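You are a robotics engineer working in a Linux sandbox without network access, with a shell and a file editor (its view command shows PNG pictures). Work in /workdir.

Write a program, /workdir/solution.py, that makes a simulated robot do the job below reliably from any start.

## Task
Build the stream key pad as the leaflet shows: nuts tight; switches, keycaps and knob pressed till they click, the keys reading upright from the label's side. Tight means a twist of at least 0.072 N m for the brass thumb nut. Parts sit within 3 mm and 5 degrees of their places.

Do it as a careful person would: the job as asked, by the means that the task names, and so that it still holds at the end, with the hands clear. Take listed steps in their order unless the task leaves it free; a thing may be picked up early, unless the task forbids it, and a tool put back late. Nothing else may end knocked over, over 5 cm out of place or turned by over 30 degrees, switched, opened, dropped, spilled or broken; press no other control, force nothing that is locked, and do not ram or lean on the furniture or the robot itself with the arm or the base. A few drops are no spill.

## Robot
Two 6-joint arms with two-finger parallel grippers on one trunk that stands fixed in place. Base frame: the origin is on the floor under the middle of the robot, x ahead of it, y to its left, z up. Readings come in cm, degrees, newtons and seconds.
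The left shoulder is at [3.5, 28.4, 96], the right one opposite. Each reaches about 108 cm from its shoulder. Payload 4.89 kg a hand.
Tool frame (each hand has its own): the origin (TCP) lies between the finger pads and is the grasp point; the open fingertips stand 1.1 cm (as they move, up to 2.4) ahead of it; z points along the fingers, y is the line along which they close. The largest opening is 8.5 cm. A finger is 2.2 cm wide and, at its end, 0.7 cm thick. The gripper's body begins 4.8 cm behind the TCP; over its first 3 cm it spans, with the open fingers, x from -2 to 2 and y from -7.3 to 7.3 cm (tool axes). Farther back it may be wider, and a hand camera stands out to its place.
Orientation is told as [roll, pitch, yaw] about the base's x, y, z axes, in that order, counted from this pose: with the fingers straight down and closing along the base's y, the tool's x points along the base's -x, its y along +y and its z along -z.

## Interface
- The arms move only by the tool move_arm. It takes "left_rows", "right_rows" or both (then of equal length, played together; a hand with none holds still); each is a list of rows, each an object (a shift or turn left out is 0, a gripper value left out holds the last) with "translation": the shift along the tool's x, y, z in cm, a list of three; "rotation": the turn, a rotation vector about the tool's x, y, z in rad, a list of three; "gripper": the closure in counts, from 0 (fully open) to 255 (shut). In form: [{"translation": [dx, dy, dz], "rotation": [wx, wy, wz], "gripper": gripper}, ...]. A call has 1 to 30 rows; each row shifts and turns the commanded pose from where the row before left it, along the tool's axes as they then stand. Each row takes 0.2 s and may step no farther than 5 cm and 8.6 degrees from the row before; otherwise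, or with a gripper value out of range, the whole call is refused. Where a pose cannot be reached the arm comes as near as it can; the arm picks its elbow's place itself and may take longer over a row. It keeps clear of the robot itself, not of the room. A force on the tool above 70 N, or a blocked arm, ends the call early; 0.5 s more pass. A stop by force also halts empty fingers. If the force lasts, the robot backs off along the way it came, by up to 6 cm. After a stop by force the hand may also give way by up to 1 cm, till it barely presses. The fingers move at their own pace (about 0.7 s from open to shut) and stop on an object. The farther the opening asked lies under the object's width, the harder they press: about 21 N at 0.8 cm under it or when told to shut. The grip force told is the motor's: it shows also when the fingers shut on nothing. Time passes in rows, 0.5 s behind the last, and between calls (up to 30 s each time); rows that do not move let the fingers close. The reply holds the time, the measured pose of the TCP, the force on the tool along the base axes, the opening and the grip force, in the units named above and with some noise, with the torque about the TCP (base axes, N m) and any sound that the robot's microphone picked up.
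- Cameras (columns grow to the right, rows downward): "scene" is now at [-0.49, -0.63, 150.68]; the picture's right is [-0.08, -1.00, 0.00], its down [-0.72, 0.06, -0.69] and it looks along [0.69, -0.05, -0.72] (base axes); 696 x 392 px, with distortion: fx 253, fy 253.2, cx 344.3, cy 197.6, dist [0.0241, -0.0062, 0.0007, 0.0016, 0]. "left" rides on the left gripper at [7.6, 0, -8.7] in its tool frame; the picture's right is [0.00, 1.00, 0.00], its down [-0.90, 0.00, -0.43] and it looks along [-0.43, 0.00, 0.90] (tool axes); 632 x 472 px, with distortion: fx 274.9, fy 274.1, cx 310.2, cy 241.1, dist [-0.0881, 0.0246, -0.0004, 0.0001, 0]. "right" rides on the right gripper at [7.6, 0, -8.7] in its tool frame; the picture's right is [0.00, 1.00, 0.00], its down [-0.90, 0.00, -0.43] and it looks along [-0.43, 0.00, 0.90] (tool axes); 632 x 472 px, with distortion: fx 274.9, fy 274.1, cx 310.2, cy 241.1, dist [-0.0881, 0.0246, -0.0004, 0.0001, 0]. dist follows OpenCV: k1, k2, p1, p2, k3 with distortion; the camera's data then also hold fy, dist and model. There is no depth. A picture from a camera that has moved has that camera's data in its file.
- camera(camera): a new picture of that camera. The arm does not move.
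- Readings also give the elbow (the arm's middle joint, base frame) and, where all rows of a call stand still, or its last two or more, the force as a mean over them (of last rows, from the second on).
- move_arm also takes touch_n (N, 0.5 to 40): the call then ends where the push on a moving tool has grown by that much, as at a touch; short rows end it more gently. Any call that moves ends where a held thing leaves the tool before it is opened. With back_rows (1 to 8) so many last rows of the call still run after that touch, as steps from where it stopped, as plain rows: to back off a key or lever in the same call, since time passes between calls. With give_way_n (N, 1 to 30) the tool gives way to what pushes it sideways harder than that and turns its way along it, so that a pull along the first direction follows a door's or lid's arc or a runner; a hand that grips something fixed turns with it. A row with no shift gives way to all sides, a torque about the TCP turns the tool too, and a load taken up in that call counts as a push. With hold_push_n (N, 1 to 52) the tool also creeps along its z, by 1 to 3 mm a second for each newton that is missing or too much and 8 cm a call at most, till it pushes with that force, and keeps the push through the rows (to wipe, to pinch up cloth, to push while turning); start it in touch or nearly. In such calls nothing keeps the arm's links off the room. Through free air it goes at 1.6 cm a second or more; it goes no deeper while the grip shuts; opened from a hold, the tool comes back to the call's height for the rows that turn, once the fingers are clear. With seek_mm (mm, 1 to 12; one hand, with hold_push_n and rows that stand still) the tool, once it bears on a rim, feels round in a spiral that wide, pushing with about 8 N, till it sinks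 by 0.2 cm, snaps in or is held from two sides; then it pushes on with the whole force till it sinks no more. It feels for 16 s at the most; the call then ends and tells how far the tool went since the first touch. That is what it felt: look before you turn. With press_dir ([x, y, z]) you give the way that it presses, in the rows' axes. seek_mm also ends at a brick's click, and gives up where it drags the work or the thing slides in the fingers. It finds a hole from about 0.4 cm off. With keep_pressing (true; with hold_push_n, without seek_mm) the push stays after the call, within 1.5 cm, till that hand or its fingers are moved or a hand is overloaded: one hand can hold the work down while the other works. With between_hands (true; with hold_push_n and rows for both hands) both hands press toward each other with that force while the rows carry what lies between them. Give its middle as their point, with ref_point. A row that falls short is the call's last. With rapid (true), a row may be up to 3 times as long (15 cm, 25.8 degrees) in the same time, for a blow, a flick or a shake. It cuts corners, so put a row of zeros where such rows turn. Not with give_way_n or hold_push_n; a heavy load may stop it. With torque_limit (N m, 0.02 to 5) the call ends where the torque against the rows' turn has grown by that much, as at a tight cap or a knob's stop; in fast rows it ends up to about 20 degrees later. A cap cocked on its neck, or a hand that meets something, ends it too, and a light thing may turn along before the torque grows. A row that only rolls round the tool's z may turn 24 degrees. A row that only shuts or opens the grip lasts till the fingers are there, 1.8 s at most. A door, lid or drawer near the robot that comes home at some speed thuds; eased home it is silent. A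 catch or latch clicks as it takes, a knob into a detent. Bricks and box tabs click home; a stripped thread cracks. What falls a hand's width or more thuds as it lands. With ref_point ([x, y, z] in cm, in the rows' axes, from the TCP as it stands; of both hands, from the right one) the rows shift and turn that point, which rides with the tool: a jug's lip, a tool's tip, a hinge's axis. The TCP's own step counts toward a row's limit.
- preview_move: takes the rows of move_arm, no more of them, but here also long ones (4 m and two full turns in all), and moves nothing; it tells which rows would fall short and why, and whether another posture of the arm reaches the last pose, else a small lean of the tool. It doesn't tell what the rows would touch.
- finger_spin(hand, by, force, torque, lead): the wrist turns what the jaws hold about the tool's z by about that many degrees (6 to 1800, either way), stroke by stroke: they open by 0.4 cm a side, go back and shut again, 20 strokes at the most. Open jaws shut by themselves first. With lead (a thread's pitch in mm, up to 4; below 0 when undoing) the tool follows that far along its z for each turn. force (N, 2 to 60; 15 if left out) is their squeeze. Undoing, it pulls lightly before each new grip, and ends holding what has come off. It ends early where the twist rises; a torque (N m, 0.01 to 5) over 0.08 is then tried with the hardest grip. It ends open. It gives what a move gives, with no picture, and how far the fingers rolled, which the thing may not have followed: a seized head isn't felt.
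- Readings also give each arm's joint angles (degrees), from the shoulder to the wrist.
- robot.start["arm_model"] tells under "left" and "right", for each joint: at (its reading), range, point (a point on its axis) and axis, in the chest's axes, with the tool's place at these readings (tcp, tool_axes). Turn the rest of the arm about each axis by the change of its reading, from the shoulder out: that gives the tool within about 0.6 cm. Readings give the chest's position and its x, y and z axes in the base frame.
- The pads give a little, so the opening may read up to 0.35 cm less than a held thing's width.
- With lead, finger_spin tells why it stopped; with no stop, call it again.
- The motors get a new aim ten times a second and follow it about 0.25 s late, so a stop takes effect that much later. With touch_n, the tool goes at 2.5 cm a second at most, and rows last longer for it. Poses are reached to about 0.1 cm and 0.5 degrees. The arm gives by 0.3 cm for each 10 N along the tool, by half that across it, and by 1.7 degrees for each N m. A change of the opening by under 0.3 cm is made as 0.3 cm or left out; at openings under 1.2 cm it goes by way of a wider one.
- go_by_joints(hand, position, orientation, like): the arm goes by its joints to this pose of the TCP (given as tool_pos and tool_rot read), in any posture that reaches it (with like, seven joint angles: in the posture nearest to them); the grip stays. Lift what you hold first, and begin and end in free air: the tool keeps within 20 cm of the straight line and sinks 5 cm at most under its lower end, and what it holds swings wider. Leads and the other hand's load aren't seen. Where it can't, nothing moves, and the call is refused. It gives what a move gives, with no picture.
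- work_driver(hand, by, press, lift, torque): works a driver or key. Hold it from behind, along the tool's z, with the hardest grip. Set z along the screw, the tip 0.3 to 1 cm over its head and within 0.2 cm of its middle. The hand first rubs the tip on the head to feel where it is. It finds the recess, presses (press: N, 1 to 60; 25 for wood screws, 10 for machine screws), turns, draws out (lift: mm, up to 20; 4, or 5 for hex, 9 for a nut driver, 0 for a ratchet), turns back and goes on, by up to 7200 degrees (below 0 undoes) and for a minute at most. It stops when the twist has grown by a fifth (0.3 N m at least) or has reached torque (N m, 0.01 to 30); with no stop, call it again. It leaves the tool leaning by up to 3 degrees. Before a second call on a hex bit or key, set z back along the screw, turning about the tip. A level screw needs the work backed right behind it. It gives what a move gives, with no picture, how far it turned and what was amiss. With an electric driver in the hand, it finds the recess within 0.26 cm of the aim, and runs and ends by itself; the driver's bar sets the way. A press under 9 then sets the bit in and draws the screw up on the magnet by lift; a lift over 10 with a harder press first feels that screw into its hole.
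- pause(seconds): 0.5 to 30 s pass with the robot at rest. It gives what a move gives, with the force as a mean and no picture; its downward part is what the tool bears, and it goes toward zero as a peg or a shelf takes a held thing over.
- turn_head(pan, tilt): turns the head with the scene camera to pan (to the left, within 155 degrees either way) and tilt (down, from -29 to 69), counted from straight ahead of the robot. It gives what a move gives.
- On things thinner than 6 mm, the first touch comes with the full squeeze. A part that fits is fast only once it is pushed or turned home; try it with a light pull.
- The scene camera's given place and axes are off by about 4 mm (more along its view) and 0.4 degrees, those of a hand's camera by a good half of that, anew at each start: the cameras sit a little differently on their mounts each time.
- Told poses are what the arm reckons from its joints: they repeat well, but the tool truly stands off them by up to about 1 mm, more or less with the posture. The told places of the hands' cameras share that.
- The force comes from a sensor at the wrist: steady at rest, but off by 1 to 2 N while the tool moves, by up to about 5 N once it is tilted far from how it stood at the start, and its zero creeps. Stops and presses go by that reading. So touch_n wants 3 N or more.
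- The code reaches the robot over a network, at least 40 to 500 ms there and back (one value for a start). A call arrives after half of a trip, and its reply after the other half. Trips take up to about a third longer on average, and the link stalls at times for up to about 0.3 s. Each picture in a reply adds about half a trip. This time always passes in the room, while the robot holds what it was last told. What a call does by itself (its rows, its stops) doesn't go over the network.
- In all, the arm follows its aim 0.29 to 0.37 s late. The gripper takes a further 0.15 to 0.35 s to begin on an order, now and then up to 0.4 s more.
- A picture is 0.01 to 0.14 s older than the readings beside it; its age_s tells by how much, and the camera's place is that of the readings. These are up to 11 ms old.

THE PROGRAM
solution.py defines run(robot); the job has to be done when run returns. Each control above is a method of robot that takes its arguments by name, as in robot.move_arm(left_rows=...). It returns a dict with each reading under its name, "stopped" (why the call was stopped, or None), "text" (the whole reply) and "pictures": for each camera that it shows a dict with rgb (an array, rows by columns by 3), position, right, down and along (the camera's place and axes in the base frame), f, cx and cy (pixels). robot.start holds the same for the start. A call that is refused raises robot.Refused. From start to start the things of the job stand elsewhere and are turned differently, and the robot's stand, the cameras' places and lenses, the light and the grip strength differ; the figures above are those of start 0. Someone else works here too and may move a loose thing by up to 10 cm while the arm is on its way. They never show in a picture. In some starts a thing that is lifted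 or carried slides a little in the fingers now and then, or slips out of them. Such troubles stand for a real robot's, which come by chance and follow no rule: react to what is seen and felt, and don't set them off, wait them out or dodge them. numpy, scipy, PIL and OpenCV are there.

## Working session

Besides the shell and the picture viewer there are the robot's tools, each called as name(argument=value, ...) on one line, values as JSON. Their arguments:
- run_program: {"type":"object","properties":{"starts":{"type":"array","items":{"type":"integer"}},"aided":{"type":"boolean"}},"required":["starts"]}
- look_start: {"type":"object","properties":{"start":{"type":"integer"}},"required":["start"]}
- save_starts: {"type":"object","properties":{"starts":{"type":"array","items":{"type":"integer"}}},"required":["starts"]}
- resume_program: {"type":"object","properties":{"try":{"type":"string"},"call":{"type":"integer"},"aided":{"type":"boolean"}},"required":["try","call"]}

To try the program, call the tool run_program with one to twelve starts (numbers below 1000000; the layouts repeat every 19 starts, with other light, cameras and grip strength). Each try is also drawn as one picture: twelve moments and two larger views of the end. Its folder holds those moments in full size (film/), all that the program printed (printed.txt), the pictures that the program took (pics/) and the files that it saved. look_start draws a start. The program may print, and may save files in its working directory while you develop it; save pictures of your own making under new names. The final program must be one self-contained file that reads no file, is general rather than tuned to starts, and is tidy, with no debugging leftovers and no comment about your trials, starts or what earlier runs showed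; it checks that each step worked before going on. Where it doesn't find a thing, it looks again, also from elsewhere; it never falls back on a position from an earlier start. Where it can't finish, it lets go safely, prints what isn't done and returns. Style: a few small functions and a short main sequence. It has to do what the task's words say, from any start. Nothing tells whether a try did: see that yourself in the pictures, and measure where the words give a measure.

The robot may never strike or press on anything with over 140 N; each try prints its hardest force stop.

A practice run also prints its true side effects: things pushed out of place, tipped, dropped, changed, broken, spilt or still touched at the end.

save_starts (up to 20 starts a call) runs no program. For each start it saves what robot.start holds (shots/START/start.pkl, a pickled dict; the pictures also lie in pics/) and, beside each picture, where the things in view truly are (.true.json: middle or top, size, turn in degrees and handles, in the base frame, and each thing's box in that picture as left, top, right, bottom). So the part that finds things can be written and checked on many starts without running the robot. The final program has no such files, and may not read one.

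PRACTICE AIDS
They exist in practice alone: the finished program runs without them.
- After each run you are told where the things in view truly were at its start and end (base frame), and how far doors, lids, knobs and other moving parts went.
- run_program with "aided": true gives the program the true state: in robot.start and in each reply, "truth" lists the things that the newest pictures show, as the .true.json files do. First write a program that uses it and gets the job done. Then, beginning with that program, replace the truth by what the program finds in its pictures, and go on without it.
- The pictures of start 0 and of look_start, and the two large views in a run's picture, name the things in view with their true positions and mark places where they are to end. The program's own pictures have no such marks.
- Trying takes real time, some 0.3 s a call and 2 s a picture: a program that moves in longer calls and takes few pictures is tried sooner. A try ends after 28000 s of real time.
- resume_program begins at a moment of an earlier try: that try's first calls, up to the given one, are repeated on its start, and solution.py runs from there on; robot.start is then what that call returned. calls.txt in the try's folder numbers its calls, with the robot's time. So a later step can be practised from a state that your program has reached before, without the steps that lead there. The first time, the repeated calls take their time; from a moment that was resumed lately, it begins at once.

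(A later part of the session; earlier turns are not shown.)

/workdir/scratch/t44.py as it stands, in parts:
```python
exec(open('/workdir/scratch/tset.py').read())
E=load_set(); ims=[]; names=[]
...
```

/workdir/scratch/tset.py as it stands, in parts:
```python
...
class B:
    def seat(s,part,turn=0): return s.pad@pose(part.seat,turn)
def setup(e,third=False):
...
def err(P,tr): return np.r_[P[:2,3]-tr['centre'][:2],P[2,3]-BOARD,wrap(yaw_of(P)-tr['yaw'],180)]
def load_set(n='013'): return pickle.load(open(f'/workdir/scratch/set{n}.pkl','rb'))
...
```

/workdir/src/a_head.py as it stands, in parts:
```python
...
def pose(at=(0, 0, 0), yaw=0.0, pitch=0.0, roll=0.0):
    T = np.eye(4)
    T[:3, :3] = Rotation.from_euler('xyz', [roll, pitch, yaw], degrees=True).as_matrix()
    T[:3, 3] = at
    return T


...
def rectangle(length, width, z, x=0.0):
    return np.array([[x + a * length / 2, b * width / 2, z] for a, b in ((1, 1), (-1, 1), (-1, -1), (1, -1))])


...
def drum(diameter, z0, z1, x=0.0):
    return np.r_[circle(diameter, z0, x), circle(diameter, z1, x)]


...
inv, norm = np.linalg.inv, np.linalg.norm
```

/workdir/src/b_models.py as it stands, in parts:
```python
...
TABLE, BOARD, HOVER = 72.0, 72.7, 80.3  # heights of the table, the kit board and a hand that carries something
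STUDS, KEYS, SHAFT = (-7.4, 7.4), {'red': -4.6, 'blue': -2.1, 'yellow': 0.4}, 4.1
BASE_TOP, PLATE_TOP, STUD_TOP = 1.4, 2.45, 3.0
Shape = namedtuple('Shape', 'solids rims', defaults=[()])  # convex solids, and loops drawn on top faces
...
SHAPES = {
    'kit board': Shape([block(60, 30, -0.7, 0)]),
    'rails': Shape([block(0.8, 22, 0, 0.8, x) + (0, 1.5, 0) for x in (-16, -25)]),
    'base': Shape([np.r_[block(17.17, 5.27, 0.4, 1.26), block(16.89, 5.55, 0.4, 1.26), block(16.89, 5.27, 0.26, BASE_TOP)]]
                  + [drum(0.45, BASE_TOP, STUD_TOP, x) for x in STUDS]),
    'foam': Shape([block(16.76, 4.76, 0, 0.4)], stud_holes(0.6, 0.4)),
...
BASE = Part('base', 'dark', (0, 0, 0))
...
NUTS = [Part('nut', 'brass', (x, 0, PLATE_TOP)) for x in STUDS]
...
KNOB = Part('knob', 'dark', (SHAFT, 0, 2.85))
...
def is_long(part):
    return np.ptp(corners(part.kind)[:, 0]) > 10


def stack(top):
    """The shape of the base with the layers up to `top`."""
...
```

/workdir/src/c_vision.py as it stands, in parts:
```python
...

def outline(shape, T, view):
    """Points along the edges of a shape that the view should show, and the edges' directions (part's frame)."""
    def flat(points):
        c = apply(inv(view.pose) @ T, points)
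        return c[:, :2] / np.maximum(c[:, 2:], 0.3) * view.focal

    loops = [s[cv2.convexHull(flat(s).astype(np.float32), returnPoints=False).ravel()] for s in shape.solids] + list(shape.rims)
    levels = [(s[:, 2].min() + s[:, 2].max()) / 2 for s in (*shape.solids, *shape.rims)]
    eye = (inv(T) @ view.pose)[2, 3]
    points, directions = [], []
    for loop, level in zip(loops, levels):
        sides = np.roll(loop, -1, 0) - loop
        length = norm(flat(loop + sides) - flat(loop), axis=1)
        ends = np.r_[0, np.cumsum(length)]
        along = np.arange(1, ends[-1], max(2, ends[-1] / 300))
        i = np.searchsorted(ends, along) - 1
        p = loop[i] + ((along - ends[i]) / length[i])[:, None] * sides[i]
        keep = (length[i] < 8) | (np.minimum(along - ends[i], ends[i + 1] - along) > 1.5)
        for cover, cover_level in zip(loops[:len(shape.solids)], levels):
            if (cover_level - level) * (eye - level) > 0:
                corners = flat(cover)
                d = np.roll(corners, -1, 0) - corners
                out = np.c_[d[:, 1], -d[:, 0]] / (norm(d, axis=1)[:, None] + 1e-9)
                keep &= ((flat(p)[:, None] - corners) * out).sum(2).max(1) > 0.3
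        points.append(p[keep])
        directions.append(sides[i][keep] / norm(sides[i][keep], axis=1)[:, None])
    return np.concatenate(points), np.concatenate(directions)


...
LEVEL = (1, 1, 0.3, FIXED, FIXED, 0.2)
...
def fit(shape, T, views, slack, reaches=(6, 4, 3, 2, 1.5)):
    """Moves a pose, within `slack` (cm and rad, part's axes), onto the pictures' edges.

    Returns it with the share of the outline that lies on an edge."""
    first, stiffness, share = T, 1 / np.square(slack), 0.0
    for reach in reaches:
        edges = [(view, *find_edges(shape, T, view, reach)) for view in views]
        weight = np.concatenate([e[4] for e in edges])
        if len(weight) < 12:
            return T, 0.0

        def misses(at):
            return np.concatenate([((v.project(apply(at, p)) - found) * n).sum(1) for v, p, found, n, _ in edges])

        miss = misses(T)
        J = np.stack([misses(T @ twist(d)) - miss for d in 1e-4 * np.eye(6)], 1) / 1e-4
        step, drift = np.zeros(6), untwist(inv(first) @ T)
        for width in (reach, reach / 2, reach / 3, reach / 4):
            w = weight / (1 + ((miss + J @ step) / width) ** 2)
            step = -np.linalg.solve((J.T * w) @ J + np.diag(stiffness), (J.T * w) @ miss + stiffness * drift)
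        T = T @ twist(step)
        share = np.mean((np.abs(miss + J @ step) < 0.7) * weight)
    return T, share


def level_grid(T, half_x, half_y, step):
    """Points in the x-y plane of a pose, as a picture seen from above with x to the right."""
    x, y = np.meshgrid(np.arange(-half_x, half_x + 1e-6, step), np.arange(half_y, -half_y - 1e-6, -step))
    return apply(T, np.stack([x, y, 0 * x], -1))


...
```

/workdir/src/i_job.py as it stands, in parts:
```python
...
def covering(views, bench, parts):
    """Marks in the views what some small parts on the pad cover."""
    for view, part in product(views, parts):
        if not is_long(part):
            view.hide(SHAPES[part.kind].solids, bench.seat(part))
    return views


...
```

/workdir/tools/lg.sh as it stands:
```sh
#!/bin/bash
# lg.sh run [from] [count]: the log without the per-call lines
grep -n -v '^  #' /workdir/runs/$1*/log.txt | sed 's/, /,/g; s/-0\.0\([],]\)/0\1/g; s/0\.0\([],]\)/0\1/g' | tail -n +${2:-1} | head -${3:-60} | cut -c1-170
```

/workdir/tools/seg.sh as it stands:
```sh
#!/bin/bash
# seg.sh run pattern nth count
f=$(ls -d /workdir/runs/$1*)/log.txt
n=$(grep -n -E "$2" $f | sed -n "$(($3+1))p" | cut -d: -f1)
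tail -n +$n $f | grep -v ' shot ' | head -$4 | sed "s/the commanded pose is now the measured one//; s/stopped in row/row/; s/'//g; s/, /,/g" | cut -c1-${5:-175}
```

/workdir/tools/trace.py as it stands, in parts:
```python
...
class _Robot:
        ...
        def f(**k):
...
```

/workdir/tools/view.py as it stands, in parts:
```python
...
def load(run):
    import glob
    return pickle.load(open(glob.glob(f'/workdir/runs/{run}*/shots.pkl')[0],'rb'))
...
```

View /workdir/scratch/a.png

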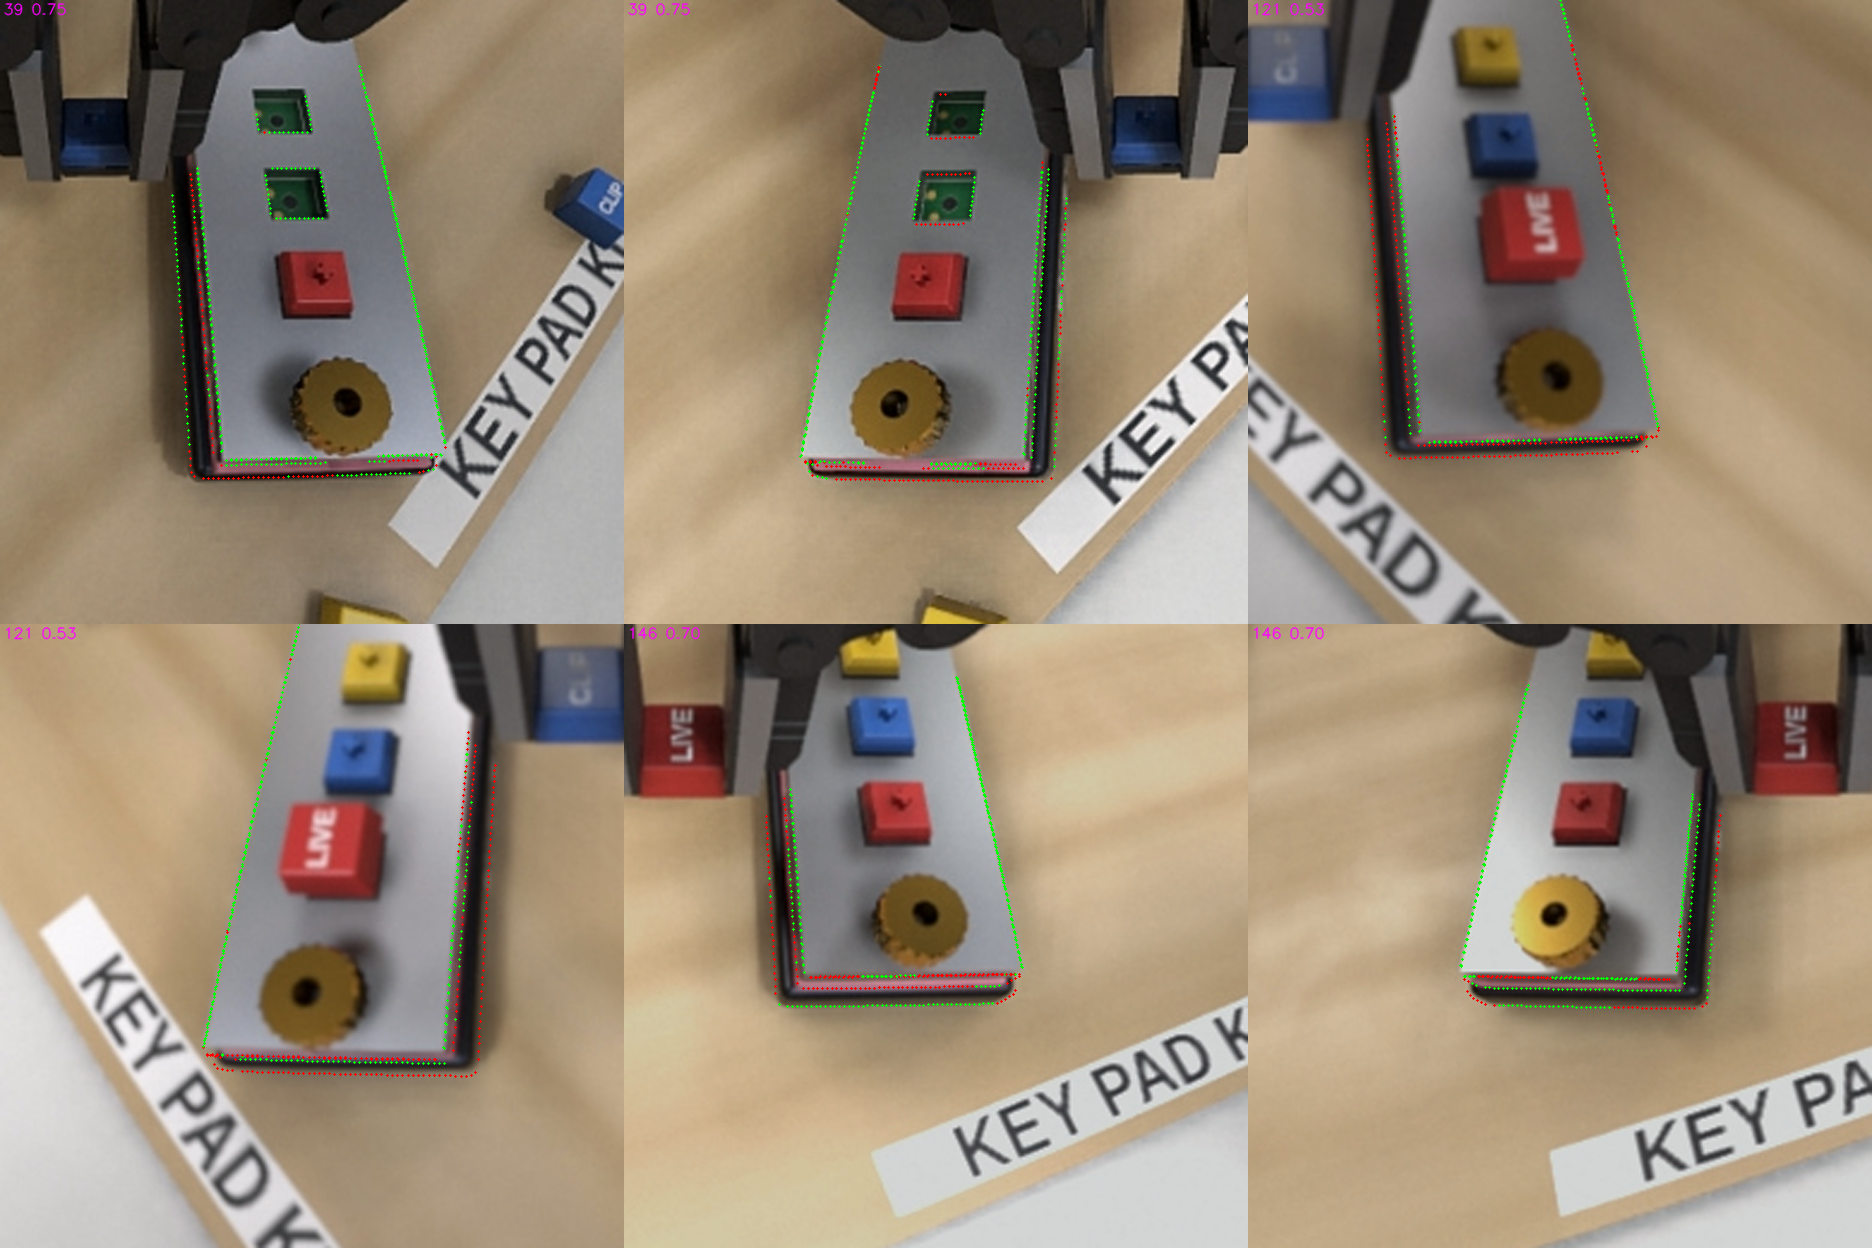

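```bash
cd /workdir && cat > scratch/t45.py <<'E'
exec(open('/workdir/scratch/tset.py').read())
src=open('src/c_vision.py').read()
def variant(dens,soft):
    s=src[src.index('def outline'):src.index('def level_grid')].replace('ends[-1] / 300',f'ends[-1] / {dens}')
    if soft: s=s.replace('np.mean((np.abs(miss + J @ step) < 0.7) * weight)',f'np.mean(weight / (1 + ((miss + J @ step) / {soft}) ** 2))')
    exec(s,globals())
def model(parts,mode):
    top=[p for p in [BASE]+parts if is_long(p)][-1]
    s=stack(top); solids,rims=list(s.solids),list(s.rims)
    if top.kind=='plate':
        if 'T' in mode: solids=[rectangle(16.8,4.8,PLATE_TOP)]; rims=[r+top.seat for r in SHAPES['plate'].rims if np.ptp(r[:,0])<10]
        if 'U' in mode: rims=[r+top.seat for r in SHAPES['plate'].rims]
        if 'S' in mode:
            for p in parts:
                if not is_long(p):
                    solids+=[q+p.seat for q in SHAPES[p.kind].solids[:3]]; rims+=[q+p.seat for q in SHAPES[p.kind].rims]
        if 'D' in mode:
            solids+=[drum(0.45,PLATE_TOP,STUD_TOP,n.seat[0]) for n in NUTS if n not in parts]
            if KNOB not in parts: solids+=[drum(0.6,2.57,3.57,SHAFT)]
    return Shape(solids,rims)
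E=load_set(); half=int(sys.argv[1])
for cfg in sys.argv[2:]:
    mode,dens,soft=cfg.split(','); variant(int(dens),float(soft)); out=[]
    for n,e in enumerate(E):
        if n%2!=half or not e['line'].startswith('track') or e['step']<3: continue
        b,part,vs,tr=setup(e,'3' in mode)
        if tr is None: continue
        parts=b.mounted+([part] if e['kind']=='sits' and 'next' in e and float(e['next'].split('] ')[1].split()[0])>0.3 else [])
        if 'S' not in mode: covering(vs,b,parts)
        P=b.pad.copy(); P[2,3]=BOARD; t=time.time(); shape=model(parts,mode)
        fits=[((x,y),)+fit(shape,P@pose((x,y,0)),vs,LEVEL) for x,y in ((0,0),(0.4,0),(-0.4,0),(0,0.35),(0,-0.35),(0.8,0),(-0.8,0))]
        out.append(dict(n=n,key=(e['run'][-2:],e['shots'][0]['side'][0]),step=e['step'],kind=e['kind'],fits=[(s,err(T,tr),q) for s,T,q in fits],t=time.time()-t))
    pickle.dump(out,open(f'scratch/o45_{cfg}_{half}.pkl','wb'))
E
cat > scratch/t46.py <<'E'
import pickle,numpy as np,sys
np.set_printoptions(precision=3,suppress=True,linewidth=170)
for cfg in sys.argv[1:]:
    O=sorted(sum([pickle.load(open(f'scratch/o45_{cfg}_{h}.pkl','rb')) for h in (0,1)],[]),key=lambda o:o['n']); R={}
    for o in O: o['best']=max(o['fits'],key=lambda f:f[2]); R.setdefault(o['key'],[]).append(o)
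    for k,v in R.items():
        med=np.median([o['best'][1] for o in v],0)
        for o in v: o['e']=o['best'][1]-med; o['m']=o['best'][2]-max([f[2] for f in o['fits'] if np.linalg.norm((f[1]-o['best'][1])[:3])>0.15]+[0]); o['z']=o['best'][1][2]
    e=np.array([o['e'] for o in O]); m=np.sort([o['m'] for o in O]); q=np.sort([o['best'][2] for o in O])
    print(cfg,'t %.2f'%np.mean([o['t'] for o in O]),'sd',e.std(0),'z %.2f'%np.mean([o['z'] for o in O]),'margins',m[[0,2,5,10,30]].round(2),'q',q[[0,5,len(q)//2]].round(2),[(o['n'],o['step'],o['e'][:3].round(2).tolist()) for o in O if np.linalg.norm(o['e'][:3])>0.18][:6])
E
export OMP_NUM_THREADS=1; C="B,300,0 S,300,0 TS,300,0 TS,120,1 S,120,1 TSD,120,1 TSD3,120,1"; time (python3 scratch/t45.py 0 $C & python3 scratch/t45.py 1 $C; wait); python3 scratch/t46.py $C
```

```text
Still running in the background as job /tmp/bash_jobs.1000/af9dab401b31 (pid 5183).
```

```bash
cd /workdir && n=$(grep -n 'fell short' runs/013_start70/log.txt | head -1 | cut -d: -f1); sed -n "$((n-9)),$((n+3))p" runs/013_start70/log.txt | cut -c1-250; echo; tools/lg.sh 013_start68 1 40; tools/seg.sh 013_start68 'grasp foam' 1 6 220
```

```text
sits knob [0.02, 0.02, -0.05, -0.0, 0.0, 0.03] 0.91 0.94 
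  #596 1477.8 r  [78.92,-1.9,81.12] [-0.1,0.0,59.2] F[1.0,0.0,-0.9] Tz-0.01 w0.0 27.0 
  #597 1480.4 r {'touch_n': 3} [78.9,-1.95,79.62] [-0.1,0.0,59.2] F[0.6,0.4,0.2] Tz-0.02 w0.0 27.1 stopped in row 9 (right hand): touch
top -0.06
  #598 1482.5 r {'hold_push_n': 32} [78.9,-1.94,79.6] [-0.3,-0.1,59.2] F[-8.6,-4.0,32.4] Tz-0.02 w0.0 27.0 
pressed -0.08
  #599 1483.9 r  [78.91,-1.94,79.61] [-0.2,-0.1,59.2] F[-5.5,-2.1,21.4] Tz-0.01 w0.0 27.0 
  #600 1485.3 r  [78.92,-1.94,79.61] [-0.1,-0.1,59.2] F[-2.1,-1.2,10.7] Tz-0.01 w0.0 26.9 
  #601 1486.8 r  [78.92,-1.94,79.62] [-0.1,0.0,59.2] F[0.8,0.4,-0.1] Tz0.0 w0.0 27.2 
TROUBLE the right arm fell short
  #602 1489.6 r  [64.43,-11.82,95.91] [-0.2,-0.1,-0.1] F[0.7,-0.3,-1.1] Tz-0.02 w8.48 0.0 
  #603 shot 166
  #604 1492.5 r  [84.43,-5.82,95.96] [0.1,-15.1,-0.2] F[0.2,-0.1,-1.0] Tz-0.04 w8.48 0.0 

3:STEP 0 foam call 2 clock 0
66:pad [88.13,-14.2,72.75] y136.0 t0.0 0.86
67:move pad to [77.52,-9.45,72.7] y60.0 t0.0
68:grasp base right [88.13,-14.2,72.75] y136.0 t0.0 cost 0.34 open 6.95 turn 180 [0,0,2.46,0,0,180.01]
89:pad [77.6,-9.57,72.74] y-119.7 t0.0 0.82
98:  long foam [93.32,10.98,73.34] y-90.9 t0.0 0.88
99:grasp foam left [93.32,10.98,73.34] y-90.9 t0.0 cost 3.98 open 5.56 turn 180 [-0.33,0,2.08,0,-10,0]
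109:TROUBLE the foam has slipped out of the fingers
137:  long foam [72.98,-7.05,72.81] y60.5 t0.0 0.86
138:grasp foam right [72.98,-7.05,72.81] y60.5 t0.0 cost 60.87 open 6.16 turn 180 [0,0,2.39,0,0,0]
142:TROUBLE something is in the way of the foam
174:  long foam [72.98,-7.05,72.81] y60.5 t0.0 0.78
175:grasp foam right [72.98,-7.05,72.81] y60.5 t0.0 cost 62.38 open 6.16 turn 0 [0,0,2.39,0,0,180.01]
179:TROUBLE something is in the way of the foam
211:  long foam [72.98,-7.05,72.8] y-119.5 t0.0 0.86
212:grasp foam right [72.98,-7.05,72.8] y-119.5 t0.0 cost 64.30 open 6.16 turn 0 [-1.5,0,2.39,0,0,180.01]
216:TROUBLE something is in the way of the foam
248:  long foam [72.98,-7.07,72.79] y-119.4 t0.0 0.76
249:grasp foam right [72.98,-7.07,72.79] y-119.4 t0.0 cost 64.66 open 6.16 turn 0 [1.5,0,2.11,0,0,180.01]
253:TROUBLE something is in the way of the foam
256:real 928
grasp foam right [72.98,-7.05,72.81] y60.5 t0.0 cost 60.87 open 6.16 turn 180 [-0.0,0.0,2.39,-0.0,-0.0,-0.0]
  #129 285.7 r  [73.2,-6.95,80.22] [0.2,-0.1,60.5] F[-0.3,-0.2,0.4] Tz0.04 w6.24 0.0 
  #130 287.5 r  [73.17,-6.97,77.13] [0.2,-0.1,60.5] F[0.0,-0.4,0.5] Tz0.02 w6.24 0.2 
  #131 289.9 r {touch_n: 4} [73.16,-6.98,75.93] [0.1,0.0,60.5] F[-0.4,0.0,0.4] Tz0.03 w6.24 0.1 row 7 (right hand): touch
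TROUBLE something is in the way of the foam
  #132 291.7 r  [73.17,-7.0,75.93] [0.2,0.0,60.5] F[-0.1,-0.4,-0.1] Tz0.03 w7.52 0.2 
```

```bash
cd /workdir && python3 tools/at.py 1 0,0,632,472 3 '013_start68:^  long foam:1:2' '013_start68:^  long foam:1:1' '013_start68:^  long foam:1:0'; tools/seg.sh 013_start68 'grasp foam' 0 11 200; grep -h -B3 'slipped out\|missed\|shifted' runs/01[13]*/log.txt | cut -c1-200 | grep -v shot | head -60
```

```text
grasp foam left [93.32,10.98,73.34] y-90.9 t0.0 cost 3.98 open 5.56 turn 180 [-0.33,0.0,2.08,-0.0,-10.0,-0.0]
  #93 205.7 l  [93.27,12.23,80.29] [-0.2,-10.0,-90.7] F[0.1,-0.2,0.2] Tz-0.02 w5.64 0.1 
  #94 207.6 l  [93.27,11.66,77.34] [-0.2,-10.0,-90.6] F[-0.6,0.1,0.2] Tz0.03 w5.64 0.1 
  #95 210.0 l {touch_n: 4} [93.24,11.33,75.41] [0.0,-10.0,-91.0] F[-0.2,0.4,0.5] Tz0.0 w5.64 0.0 
  #96 212.5 l  [93.25,11.34,75.46] [0.1,-10.0,-91.0] F[-0.1,-0.2,2.8] Tz0.0 w3.56 17.1 
  #97 214.0 l  [93.25,11.34,75.46] [0.1,-10.0,-91.0] F[0.0,-0.3,2.9] Tz-0.01 w3.56 17.3 
  #98 216.1 l  [93.27,11.28,80.24] [0.0,-10.0,-91.0] F[-0.2,-0.2,-0.2] Tz-0.03 w3.56 16.8 
  #99 221.7 l  [77.33,-10.0,80.17] [0.0,-10.2,60.1] F[0.2,0.1,-0.1] Tz0.02 w3.56 17.1 
  #101 224.3 l  [72.99,-7.51,80.22] [0.0,-10.2,60.1] F[0.2,-0.1,0.0] Tz0.02 w3.12 0.1 row 3 (left hand): the held thing left the tool; 
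TROUBLE the foam has slipped out of the fingers
  #102 227.6 l  [62.97,9.82,95.94] [-0.1,-0.1,0.0] F[0.5,-0.4,-0.1] Tz0.0 w8.52 0.0 
  #178 297.0 r {'touch_n': 4} [90.6,-24.06,75.23] [0.0,0.1,-6.4] F[0.1,-1.0,-0.2] Tz0.02 w3.25 0.0 
  #179 298.7 r  [90.64,-24.02,75.17] [0.1,-0.3,-6.4] F[-0.1,-0.4,0.0] Tz0.01 w0.88 0.1 
  #180 299.8 r  [90.64,-24.02,75.17] [0.1,-0.3,-6.4] F[-0.1,-0.4,0.3] Tz0.01 w0.88 0.0 
TROUBLE the fingers missed the nut
--
  #142 284.7 r {'touch_n': 4} [77.66,-9.08,76.44] [-6.7,-0.3,60.4] F[-0.4,0.3,0.4] Tz-0.02 w6.91 0.1 
  #143 286.6 r  [77.66,-9.04,76.6] [-6.9,0.0,60.4] F[-0.9,0.2,3.9] Tz-0.03 w4.2 4.3 
  #144 287.9 r  [77.66,-9.04,76.6] [-6.9,0.0,60.4] F[-0.6,0.0,3.6] Tz-0.02 w4.2 4.7 
TROUBLE the fingers missed the base
--
  #333 628.2 r {'touch_n': 4} [77.6,-9.1,76.39] [-4.9,-0.1,60.5] F[-0.6,-0.9,0.1] Tz0.02 w6.91 0.1 
  #334 630.2 r  [77.6,-9.08,76.48] [-4.8,-0.1,60.5] F[-0.3,0.3,2.8] Tz-0.02 w4.2 4.8 
  #335 631.5 r  [77.6,-9.08,76.48] [-4.8,-0.1,60.5] F[-0.3,0.2,3.0] Tz-0.03 w4.2 5.1 
TROUBLE the fingers missed the base
--
  #371 701.9 r {'touch_n': 4} [77.2,-9.12,75.7] [-15.5,-0.1,60.3] F[-0.7,-1.2,0.5] Tz0.03 w6.91 0.0 
  #372 703.8 r  [77.05,-8.98,75.74] [-15.1,-0.2,60.4] F[-6.3,2.0,0.6] Tz0.0 w4.25 6.7 
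  #373 705.1 r  [77.05,-8.98,75.74] [-15.1,-0.2,60.4] F[-5.9,1.6,0.6] Tz0.0 w4.25 6.8 
TROUBLE the fingers missed the base
--
  #538 1339.8 r {'hold_push_n': 6} [75.62,3.34,78.13] [0.0,0.2,93.6] F[-2.6,-0.8,6.9] Tz-0.01 w1.28 22.0 
pushed 0.41
  #539 1353.3 r {'hold_push_n': 10,'seek_mm': 3} [75.66,3.54,78.38] [-0.9,0.2,94.3] F[0.6,0.2,0.9] Tz0.02 w1.08 0.3 the right tool went since the first touch: [0.04,0.2,0.21] / stopped in row 5 (right
TROUBLE the yellow switch has slipped out of the fingers
--
  #229 361.8 l  [78.71,-8.39,80.2] [0.0,0.0,-119.9] F[-0.7,0.0,-0.3] Tz-0.02 w4.8 24.2 
  #231 363.4 l  [70.18,-3.48,80.23] [0.0,0.0,-119.8] F[0.1,-0.2,-0.4] Tz0.0 w3.85 0.0 stopped in row 4 (left hand): the held thing left the tool; the commanded pose is now the measured one
TROUBLE the circuit board has slipped out of the fingers
--
  #261 408.6 r {'touch_n': 4} [66.04,-4.84,75.44] [-23.0,0.2,55.9] F[0.4,0.7,0.0] Tz-0.04 w6.25 0.1 
  #262 410.1 r  [65.98,-4.73,75.81] [-22.9,0.0,56.0] F[-3.4,1.7,7.7] Tz0.0 w3.85 0.8 
  #263 411.0 r  [66.0,-4.74,75.82] [-23.0,0.0,56.0] F[-3.1,1.7,7.9] Tz-0.03 w3.85 0.5 
TROUBLE the fingers missed the circuit board
--
  #126 260.5 l  [81.56,29.37,75.42] [0.0,0.1,90.5] F[-0.1,0.6,1.3] Tz0.0 w4.81 22.1 
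  #127 262.4 l  [81.58,29.39,80.25] [0.0,0.1,90.5] F[-0.1,0.2,-0.7] Tz-0.02 w4.81 22.3 
  #128 264.6 l  [80.07,6.74,80.23] [0.2,-0.1,65.2] F[-0.1,0.1,0.5] Tz0.0 w3.88 0.0 stopped in row 6 (left hand): the held thing left the tool; the commanded pose is now the measured one
TROUBLE the circuit board has slipped out of the fingers
--
  #99 221.7 l  [77.33,-10.0,80.17] [0.0,-10.2,60.1] F[0.2,0.1,-0.1] Tz0.02 w3.56 17.1 
  #101 224.3 l  [72.99,-7.51,80.22] [0.0,-10.2,60.1] F[0.2,-0.1,0.0] Tz0.02 w3.12 0.1 stopped in row 3 (left hand): the held thing left the tool; the commanded pose is now the measured one
TROUBLE the foam has slipped out of the fingers
--
  #533 1373.8 r {'touch_n': 4} [82.21,-23.28,75.34] [-0.2,0.0,9.5] F[0.3,0.1,-0.5] Tz-0.02 w3.59 0.1 
  #534 1375.6 r  [82.21,-23.27,75.33] [0.1,-0.1,9.5] F[0.4,0.2,-0.5] Tz-0.04 w1.2 0.1 
  #535 1376.8 r  [82.21,-23.27,75.34] [0.1,-0.1,9.5] F[0.2,0.2,-0.4] Tz-0.03 w1.2 0.0 
TROUBLE the fingers missed the knob
--
  #121 229.4 l  [76.99,24.26,75.33] [0.0,0.4,89.3] F[-0.4,0.7,0.9] Tz0.02 w4.8 24.7 
  #122 231.3 l  [77.06,24.26,80.28] [0.0,0.4,89.3] F[-0.2,0.0,-0.6] Tz0.01 w4.8 24.9 
  #123 234.0 l  [73.63,9.99,80.22] [0.4,0.0,20.2] F[1.1,0.2,0.3] Tz0.02 w3.84 0.0 stopped in row 10 (left hand): the held thing left the tool; the commanded pose is now the measured one
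TROUBLE the circuit board has slipped out of the fingers
```

View /workdir/scratch/a.png

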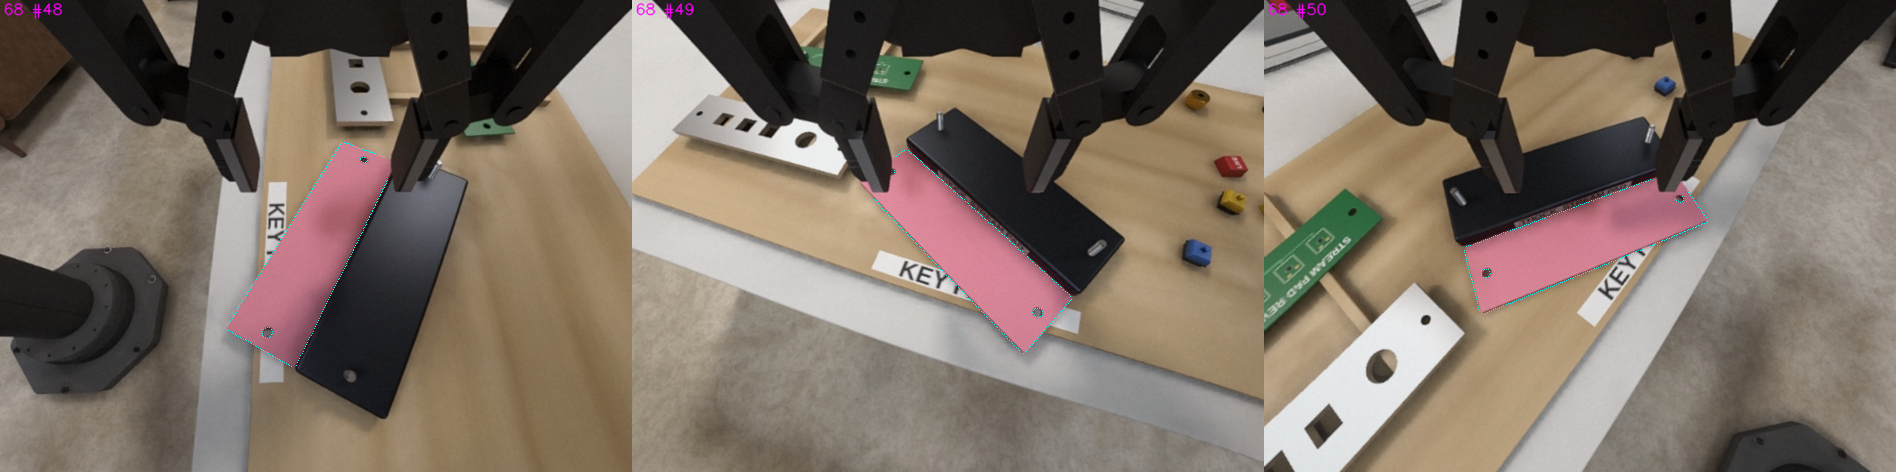

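```bash
cd /workdir && for f in $(grep -l 'circuit board has slipped' runs/01[13]*/log.txt); do echo $f; grep -v '^  #' $f | grep -A9 'circuit board has slipped' | cut -c1-170; done; grep -h 'long circuit' runs/01[13]*/log.txt | awk '{print $6,$8}' | sort | uniq -c | sort -k2 | head -30; cat /tmp/bash_jobs.1000/af9dab401b31/stdout
```

```text
runs/013_start60/log.txt
TROUBLE the circuit board has slipped out of the fingers
  long circuit board [68.22, -2.69, 73.69] y-123.9 t22.9 0.90
grasp circuit board right [68.22, -2.69, 73.69] y-123.9 t22.9 cost 5.83 open 6.16 turn 0 [3.0, -0.0, 2.01, 0.0, -0.0, 180.01]
TROUBLE the fingers missed the circuit board
  long circuit board [68.34, -2.58, 73.74] y-121.9 t23.3 0.92
grasp circuit board right [68.34, -2.58, 73.74] y-121.9 t23.3 cost 8.02 open 6.16 turn 0 [3.66, 0.0, 1.89, 31.26, 0.0, 177.28]
track [-0.06, 0.04, -0.03, -0.0, 0.0, -0.07] 0.83 z 72.66
held [-0.02, 0.02, 0.03, -0.75, -0.1, -0.24] 0.91 4.80
down [-0.44, -0.06, -1.17, -0.03, -0.1, 0.17]
sought [-0.11, 0.02, -0.13, 0.07, 0.4, 0.17]
runs/013_start67/log.txt
TROUBLE the circuit board has slipped out of the fingers
  long circuit board [80.67, 15.9, 73.07] y-104.9 t2.8 0.85
grasp circuit board left [80.67, 15.9, 73.07] y-104.9 t2.8 cost 0.87 open 6.16 turn 0 [0.0, 0.0, 1.86, 0.0, -0.0, 180.01]
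track [0.08, 0.02, 0.08, 0.0, -0.0, -0.09] 0.76 z 72.64
held [0.01, 0.01, 0.0, 0.35, 0.28, 0.24] 0.91 4.81
down [0.07, -0.04, -0.27, 0.11, -0.03, 0.05]
sits circuit board [0.09, 0.02, 0.1, -2.29, 0.13, 0.09] 0.73 0.73 
STEP 2 plate call 177 clock 352.70
  long plate [73.6, 29.37, 73.51] y-89.5 t0.0 0.85
grasp plate left [73.6, 29.37, 73.51] y-89.5 t0.0 cost 0.92 open 6.20 turn 0 [-0.0, 0.0, 2.1, 0.0, -0.0, 180.01]
runs/013_start72/log.txt
TROUBLE the circuit board has slipped out of the fingers
  long circuit board [73.62, 13.65, 74.03] y-144.9 t4.1 0.93
grasp circuit board left [73.62, 13.65, 74.03] y-144.9 t4.1 cost 0.15 open 6.16 turn 0 [0.0, -0.0, 1.86, 0.0, 0.0, 180.01]
track [0.01, 0.01, 0.0, -0.0, 0.0, 0.04] 0.90 z 72.59
held [-0.02, -0.0, -0.02, 0.47, -0.01, 0.13] 0.96 4.80
down [-0.02, 0.03, -0.19, 0.02, -0.03, -0.05]
sits circuit board [0.02, 0.01, 0.11, -1.07, 0.18, -0.01] 0.82 0.82 
STEP 2 plate call 172 clock 315.30
  long plate [68.95, 24.32, 73.45] y-90.8 t0.0 0.96
grasp plate left [68.95, 24.32, 73.45] y-90.8 t0.0 cost 0.61 open 6.20 turn 0 [0.0, 0.0, 2.1, 0.0, -0.0, 180.01]
      1 73.01] t7.0
      1 73.07] t2.8
      1 73.34] t0.0
      1 73.42] t0.0
      1 73.45] t0.0
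      2 73.46] t0.0
      1 73.47] t0.0
      1 73.48] t0.0
      1 73.49] t0.0
      1 73.51] t0.0
      1 73.54] t0.0
      1 73.69] t22.9
      1 73.74] t23.3
      1 74.03] t4.1
```

```bash
cat /tmp/bash_jobs.1000/af9dab401b31/stdout /tmp/bash_jobs.1000/af9dab401b31/stderr; cd /workdir; python3 tools/at.py 1 0,0,632,472 3 '013_start63:grasp nut left:0:2' '013_start63:grasp nut left:0:1' '013_start63:grasp nut left:0:0';  tools/seg.sh 013_start63 'grasp nut left' 0 5 220;  tools/seg.sh 013_start63 'grasp nut left' 1 5 220
```

```text
B,300,0 t 0.37 sd [0.061 0.055 0.023 0.271] z 0.05 margins [0.   0.   0.01 0.01 0.04] q [0.53 0.59 0.81] [(39, 7, [0.07, -0.22, -0.04]), (45, 9, [-0.13, 0.23, 0.02]), (69, 6, [-0.15, -0.11, -0.01]), (121, 10, [-0.21, -0.21, -0.01]), (146, 9, [-0.27, 0.08, 0.04]), (193, 4, [-0.23, -0.08, 0.04])]
S,300,0 t 1.66 sd [0.054 0.046 0.023 0.268] z 0.05 margins [0.01 0.02 0.03 0.07 0.09] q [0.5  0.53 0.77] [(69, 6, [-0.16, -0.11, -0.01]), (193, 4, [-0.22, -0.08, 0.03])]
TS,300,0 t 0.99 sd [0.054 0.05  0.024 0.264] z 0.04 margins [0.06 0.09 0.11 0.13 0.16] q [0.52 0.55 0.79] [(68, 5, [-0.15, -0.09, -0.04]), (69, 6, [-0.17, -0.12, -0.0]), (193, 4, [-0.22, -0.08, 0.01])]
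TS,120,1 t 0.97 sd [0.054 0.049 0.025 0.309] z 0.03 margins [0.05 0.14 0.15 0.17 0.23] q [0.58 0.61 0.79] [(38, 6, [-0.05, -0.18, -0.02]), (68, 5, [-0.14, -0.1, -0.06]), (69, 6, [-0.19, -0.12, -0.02]), (193, 4, [-0.21, -0.06, -0.0])]
S,120,1 t 1.27 sd [0.054 0.046 0.024 0.265] z 0.04 margins [0.06 0.09 0.11 0.13 0.16] q [0.57 0.59 0.77] [(69, 6, [-0.17, -0.11, -0.01]), (193, 4, [-0.22, -0.08, 0.01])]
TSD,120,1 t 1.09 sd [0.053 0.049 0.025 0.303] z 0.03 margins [0.05 0.13 0.14 0.16 0.23] q [0.58 0.61 0.78] [(38, 6, [-0.05, -0.18, -0.02]), (68, 5, [-0.14, -0.1, -0.05]), (69, 6, [-0.19, -0.12, -0.02]), (193, 4, [-0.22, -0.07, -0.0])]
TSD3,120,1 t 1.26 sd [0.053 0.048 0.026 0.285] z 0.03 margins [0.07 0.14 0.15 0.17 0.23] q [0.58 0.61 0.78] [(68, 5, [-0.14, -0.1, -0.06]), (69, 6, [-0.17, -0.12, -0.02]), (193, 4, [-0.22, -0.07, -0.0])]

real	12m14.964s
user	24m15.642s
sys	0m1.105s
grasp nut left [62.12,-0.06,73.51] y46.3 t88.6 cost 19.89 open 2.25 turn None [-1.75,0.0,1.92,-88.09,0.13,156.83]
  #330 632.1 l  [65.89,3.07,80.28] [0.0,-29.9,-140.3] F[-1.0,-0.2,1.3] Tz0.04 w2.24 0.1 
  #331 633.6 l  [64.44,1.91,77.07] [-0.1,-29.9,-140.2] F[-0.4,-0.1,1.3] Tz0.02 w2.24 0.0 
  #332 635.7 l {touch_n: 4} [63.92,1.46,76.02] [-0.1,-29.9,-140.2] F[-0.8,0.4,2.7] Tz0.04 w2.2 0.0 row 6 (left hand): touch
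TROUBLE something is in the way of the nut
grasp nut left [62.12,-0.06,73.5] y80.7 t89.7 cost 21.64 open 3.25 turn None [-1.98,0.01,1.39,-109.09,0.24,142.94]
  #369 701.3 l  [64.22,1.78,80.38] [0.2,-14.8,-139.4] F[-1.3,-0.8,0.7] Tz0.01 w3.28 0.1 
  #370 702.8 l  [63.66,1.21,77.41] [0.2,-14.8,-139.4] F[-1.0,0.4,1.0] Tz0.01 w3.28 0.1 
  #371 704.8 l {touch_n: 4} [63.39,0.97,75.97] [-0.1,-15.2,-139.3] F[-1.1,0.8,1.5] Tz0.04 w3.28 0.1 row 6 (left hand): touch
TROUBLE something is in the way of the nut
```

View /workdir/scratch/a.png

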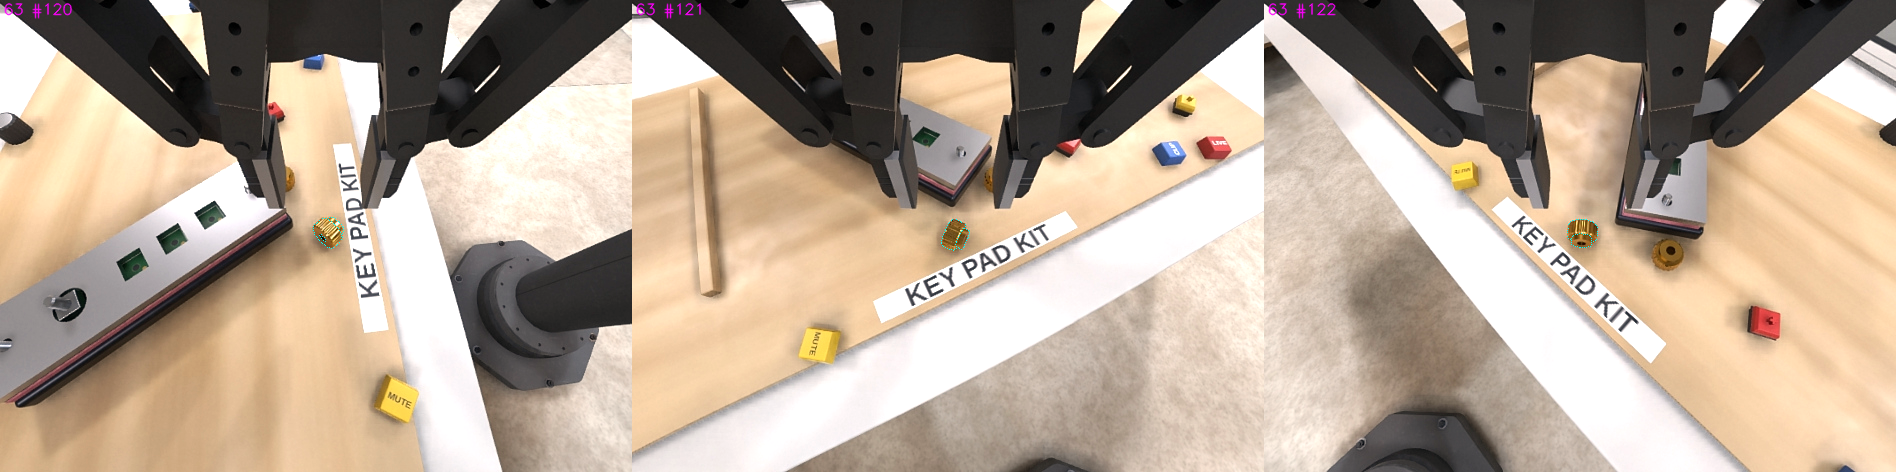

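```bash
cd /workdir && for f in runs/01[123]*/log.txt; do awk -v r=${f:5:11} '/^STEP 1 /{exit} /^grasp circuit/{exit} /^held/{h=$0; sub(/.*\] /,"",h); ff=lastf} /^  #.* w[0-9]/{lastf=$0; sub(/.* w/,"w",lastf); lastf=substr(lastf,1,11)} /^down/{print r, ff, $0} /seek_mm/{s=$0; sub(/.* w[0-9.]* /,"",s); print "      ", substr(s,1,200)} /^sought|^TROUBLE/{print "      ",$0}' $f; done | sed 's/, /,/g; s/the commanded pose is now the measured one//'
```

```text
011_start38 w4.28 3.3  down [0.01,0.03,-1.67,-0.1,-0.0,0.06]
       TROUBLE the foam does not go over the studs
011_start38 w4.44 1.6  down [0.04,-0.01,-1.15,0.16,0.05,0.25]
       TROUBLE the foam does not go over the studs
011_start38 w4.48 2.3  down [0.09,-0.02,-1.18,-0.08,-0.32,-0.13]
       TROUBLE the foam does not go over the studs
011_start38 w4.28 3.3  down [0.04,0.01,-0.4,0.1,-0.0,0.02]
011_start39 w4.4 2.4  down [0.0,0.07,0.34,0.13,0.07,-0.24]
011_start40 w4.49 1.9  down [0.05,0.06,-0.93,0.06,0.02,0.17]
       TROUBLE the foam does not go over the studs
011_start40 w4.49 1.6  down [0.01,0.03,0.15,-0.19,0.11,0.2]
       TROUBLE the foam has slipped in the fingers
011_start42 w4.47 2.2  down [0.01,-0.01,0.32,0.16,0.24,-0.17]
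       TROUBLE the pad has moved
       TROUBLE the fingers missed the base
       TROUBLE the pad has moved
       TROUBLE the pad has moved
       TROUBLE the pad has moved
       TROUBLE the fingers missed the base
       TROUBLE the fingers missed the base
011_start53 w4.44 2.1  down [-0.03,-0.01,0.31,0.06,0.24,-0.32]
012_start38  down [-0.26,0.05,-1.84,-0.1,-0.3,-0.0]
       5.6 the left tool went since the first touch: [0.0,0.01,-0.6] / stopped in row 5 (left hand): it sank and bears again,or is held from two sides; 
       sought [-0.25,0.05,-1.2,0.0,-0.1,0.0]
012_start38  down [0.12,0.27,-1.24,0.0,-0.1,0.1]
       12.2 the left tool went since the first touch: [-0.09,-0.24,-0.76] / stopped in row 5 (left hand): it sank and bears again,or is held from two sides; 
       sought [0.22,0.01,-0.47,-0.1,0.1,-0.1]
013_start57 w3.56 17.1  down [0.02,0.0,-0.41,-0.03,-0.17,-0.02]
013_start58 w3.52 18.7  down [0.03,0.03,-0.54,-0.07,-0.16,-0.2]
013_start59 w3.64 14.6  down [-0.02,0.03,-1.79,0.18,0.18,0.14]
       14.2 the left tool went since the first touch: [0.33,0.97,0.15]
       sought [0.97,0.37,-0.46,0.39,0.01,-2.46]
       TROUBLE the foam does not sit right
013_start59 w3.64 14.4  down [-0.03,0.04,-1.9,-0.03,-0.08,0.17]
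       14.2 the left tool went since the first touch: [-0.03,-0.31,-0.74] / stopped in row 5 (left hand): it sank and bears again,or is held from two sides; 
       sought [-0.33,-0.01,-1.16,-0.04,-2.28,-0.33]
       TROUBLE the foam does not go over the studs
013_start59 w3.64 14.1  down [-0.05,0.06,-1.92,0.04,0.1,-0.05]
       15.1 the left tool went since the first touch: [-0.02,-0.29,-0.76] / stopped in row 5 (left hand): it sank and bears again,or is held from two sides; 
       sought [-0.33,0.03,-1.16,0.34,-1.21,0.23]
       TROUBLE the foam does not go over the studs
013_start59 w3.64 14.4  down [0.02,-0.02,-0.49,-0.05,-0.09,-0.08]
013_start60 w3.67 13.5  down [0.06,0.02,-1.85,0.12,-0.16,-0.04]
       12.1 the left tool went since the first touch: [-0.95,-0.1,0.03]
       sought [0.61,0.75,-0.49,0.42,0.05,-0.23]
       TROUBLE the foam does not sit right
       TROUBLE the pad has moved
013_start60 w3.63 13.9  down [-0.01,-0.01,-0.45,0.48,-0.08,0.06]
013_start61 w3.64 13.8  down [-0.03,-0.04,-1.77,-0.04,0.12,-0.13]
       13.1 the left tool went since the first touch: [-0.02,0.03,0.03] / stopped in row 5 (left hand): it sank and bears again,or is held from two sides; 
       sought [-0.05,0.01,-0.3,0.46,0.12,-0.13]
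013_start62 w3.59 16.1  down [0.01,-0.02,-1.86,0.05,-0.09,0.13]
       15.6 the left tool went since the first touch: [-0.25,-0.23,0.0]
       sought [0.2,-0.31,-0.46,-0.57,0.12,3.73]
       TROUBLE the foam does not sit right
013_start62 w4.81 43.0  down [-0.02,0.03,-0.18,-0.24,0.06,0.32]
013_start63 w3.6 15.6  down [-0.06,0.02,-0.41,-0.08,-0.1,0.05]
013_start65 w3.6 16.5  down [-0.04,-0.0,-0.39,-0.03,-0.26,0.04]
013_start67 w3.65 14.5  down [0.03,-0.08,-2.0,-0.03,-0.17,-0.12]
       13.8 the left tool went since the first touch: [-0.07,0.02,-1.44] / stopped in row 5 (left hand): it sank and bears again,or is held from two sides; 
       sought [0.04,-0.02,-0.52,-0.33,-0.17,-0.12]
       TROUBLE the foam has slipped out of the fingers
       TROUBLE something is in the way of the foam
       TROUBLE something is in the way of the foam
       TROUBLE something is in the way of the foam
       TROUBLE something is in the way of the foam
013_start70 w3.57 17.0  down [-0.02,0.03,-1.94,-0.09,0.06,-0.02]
       16.3 the left tool went since the first touch: [-0.03,0.05,-1.35] / stopped in row 5 (left hand): it sank and bears again,or is held from two sides; 
       sought [-0.05,0.05,-0.59,0.31,0.06,-0.02]
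       TROUBLE the foam does not go over the studs
013_start70 w3.57 17.6  down [0.04,0.01,-1.93,0.16,-0.18,-0.05]
       17.6 the left tool went since the first touch: [-0.1,0.01,-1.43] / stopped in row 5 (left hand): it sank and bears again,or is held from two sides; 
       sought [0.07,0.09,-0.49,0.96,-0.18,-0.05]
013_start72 w3.6 15.3  down [0.0,0.02,-0.41,0.18,-0.11,-0.01]
```

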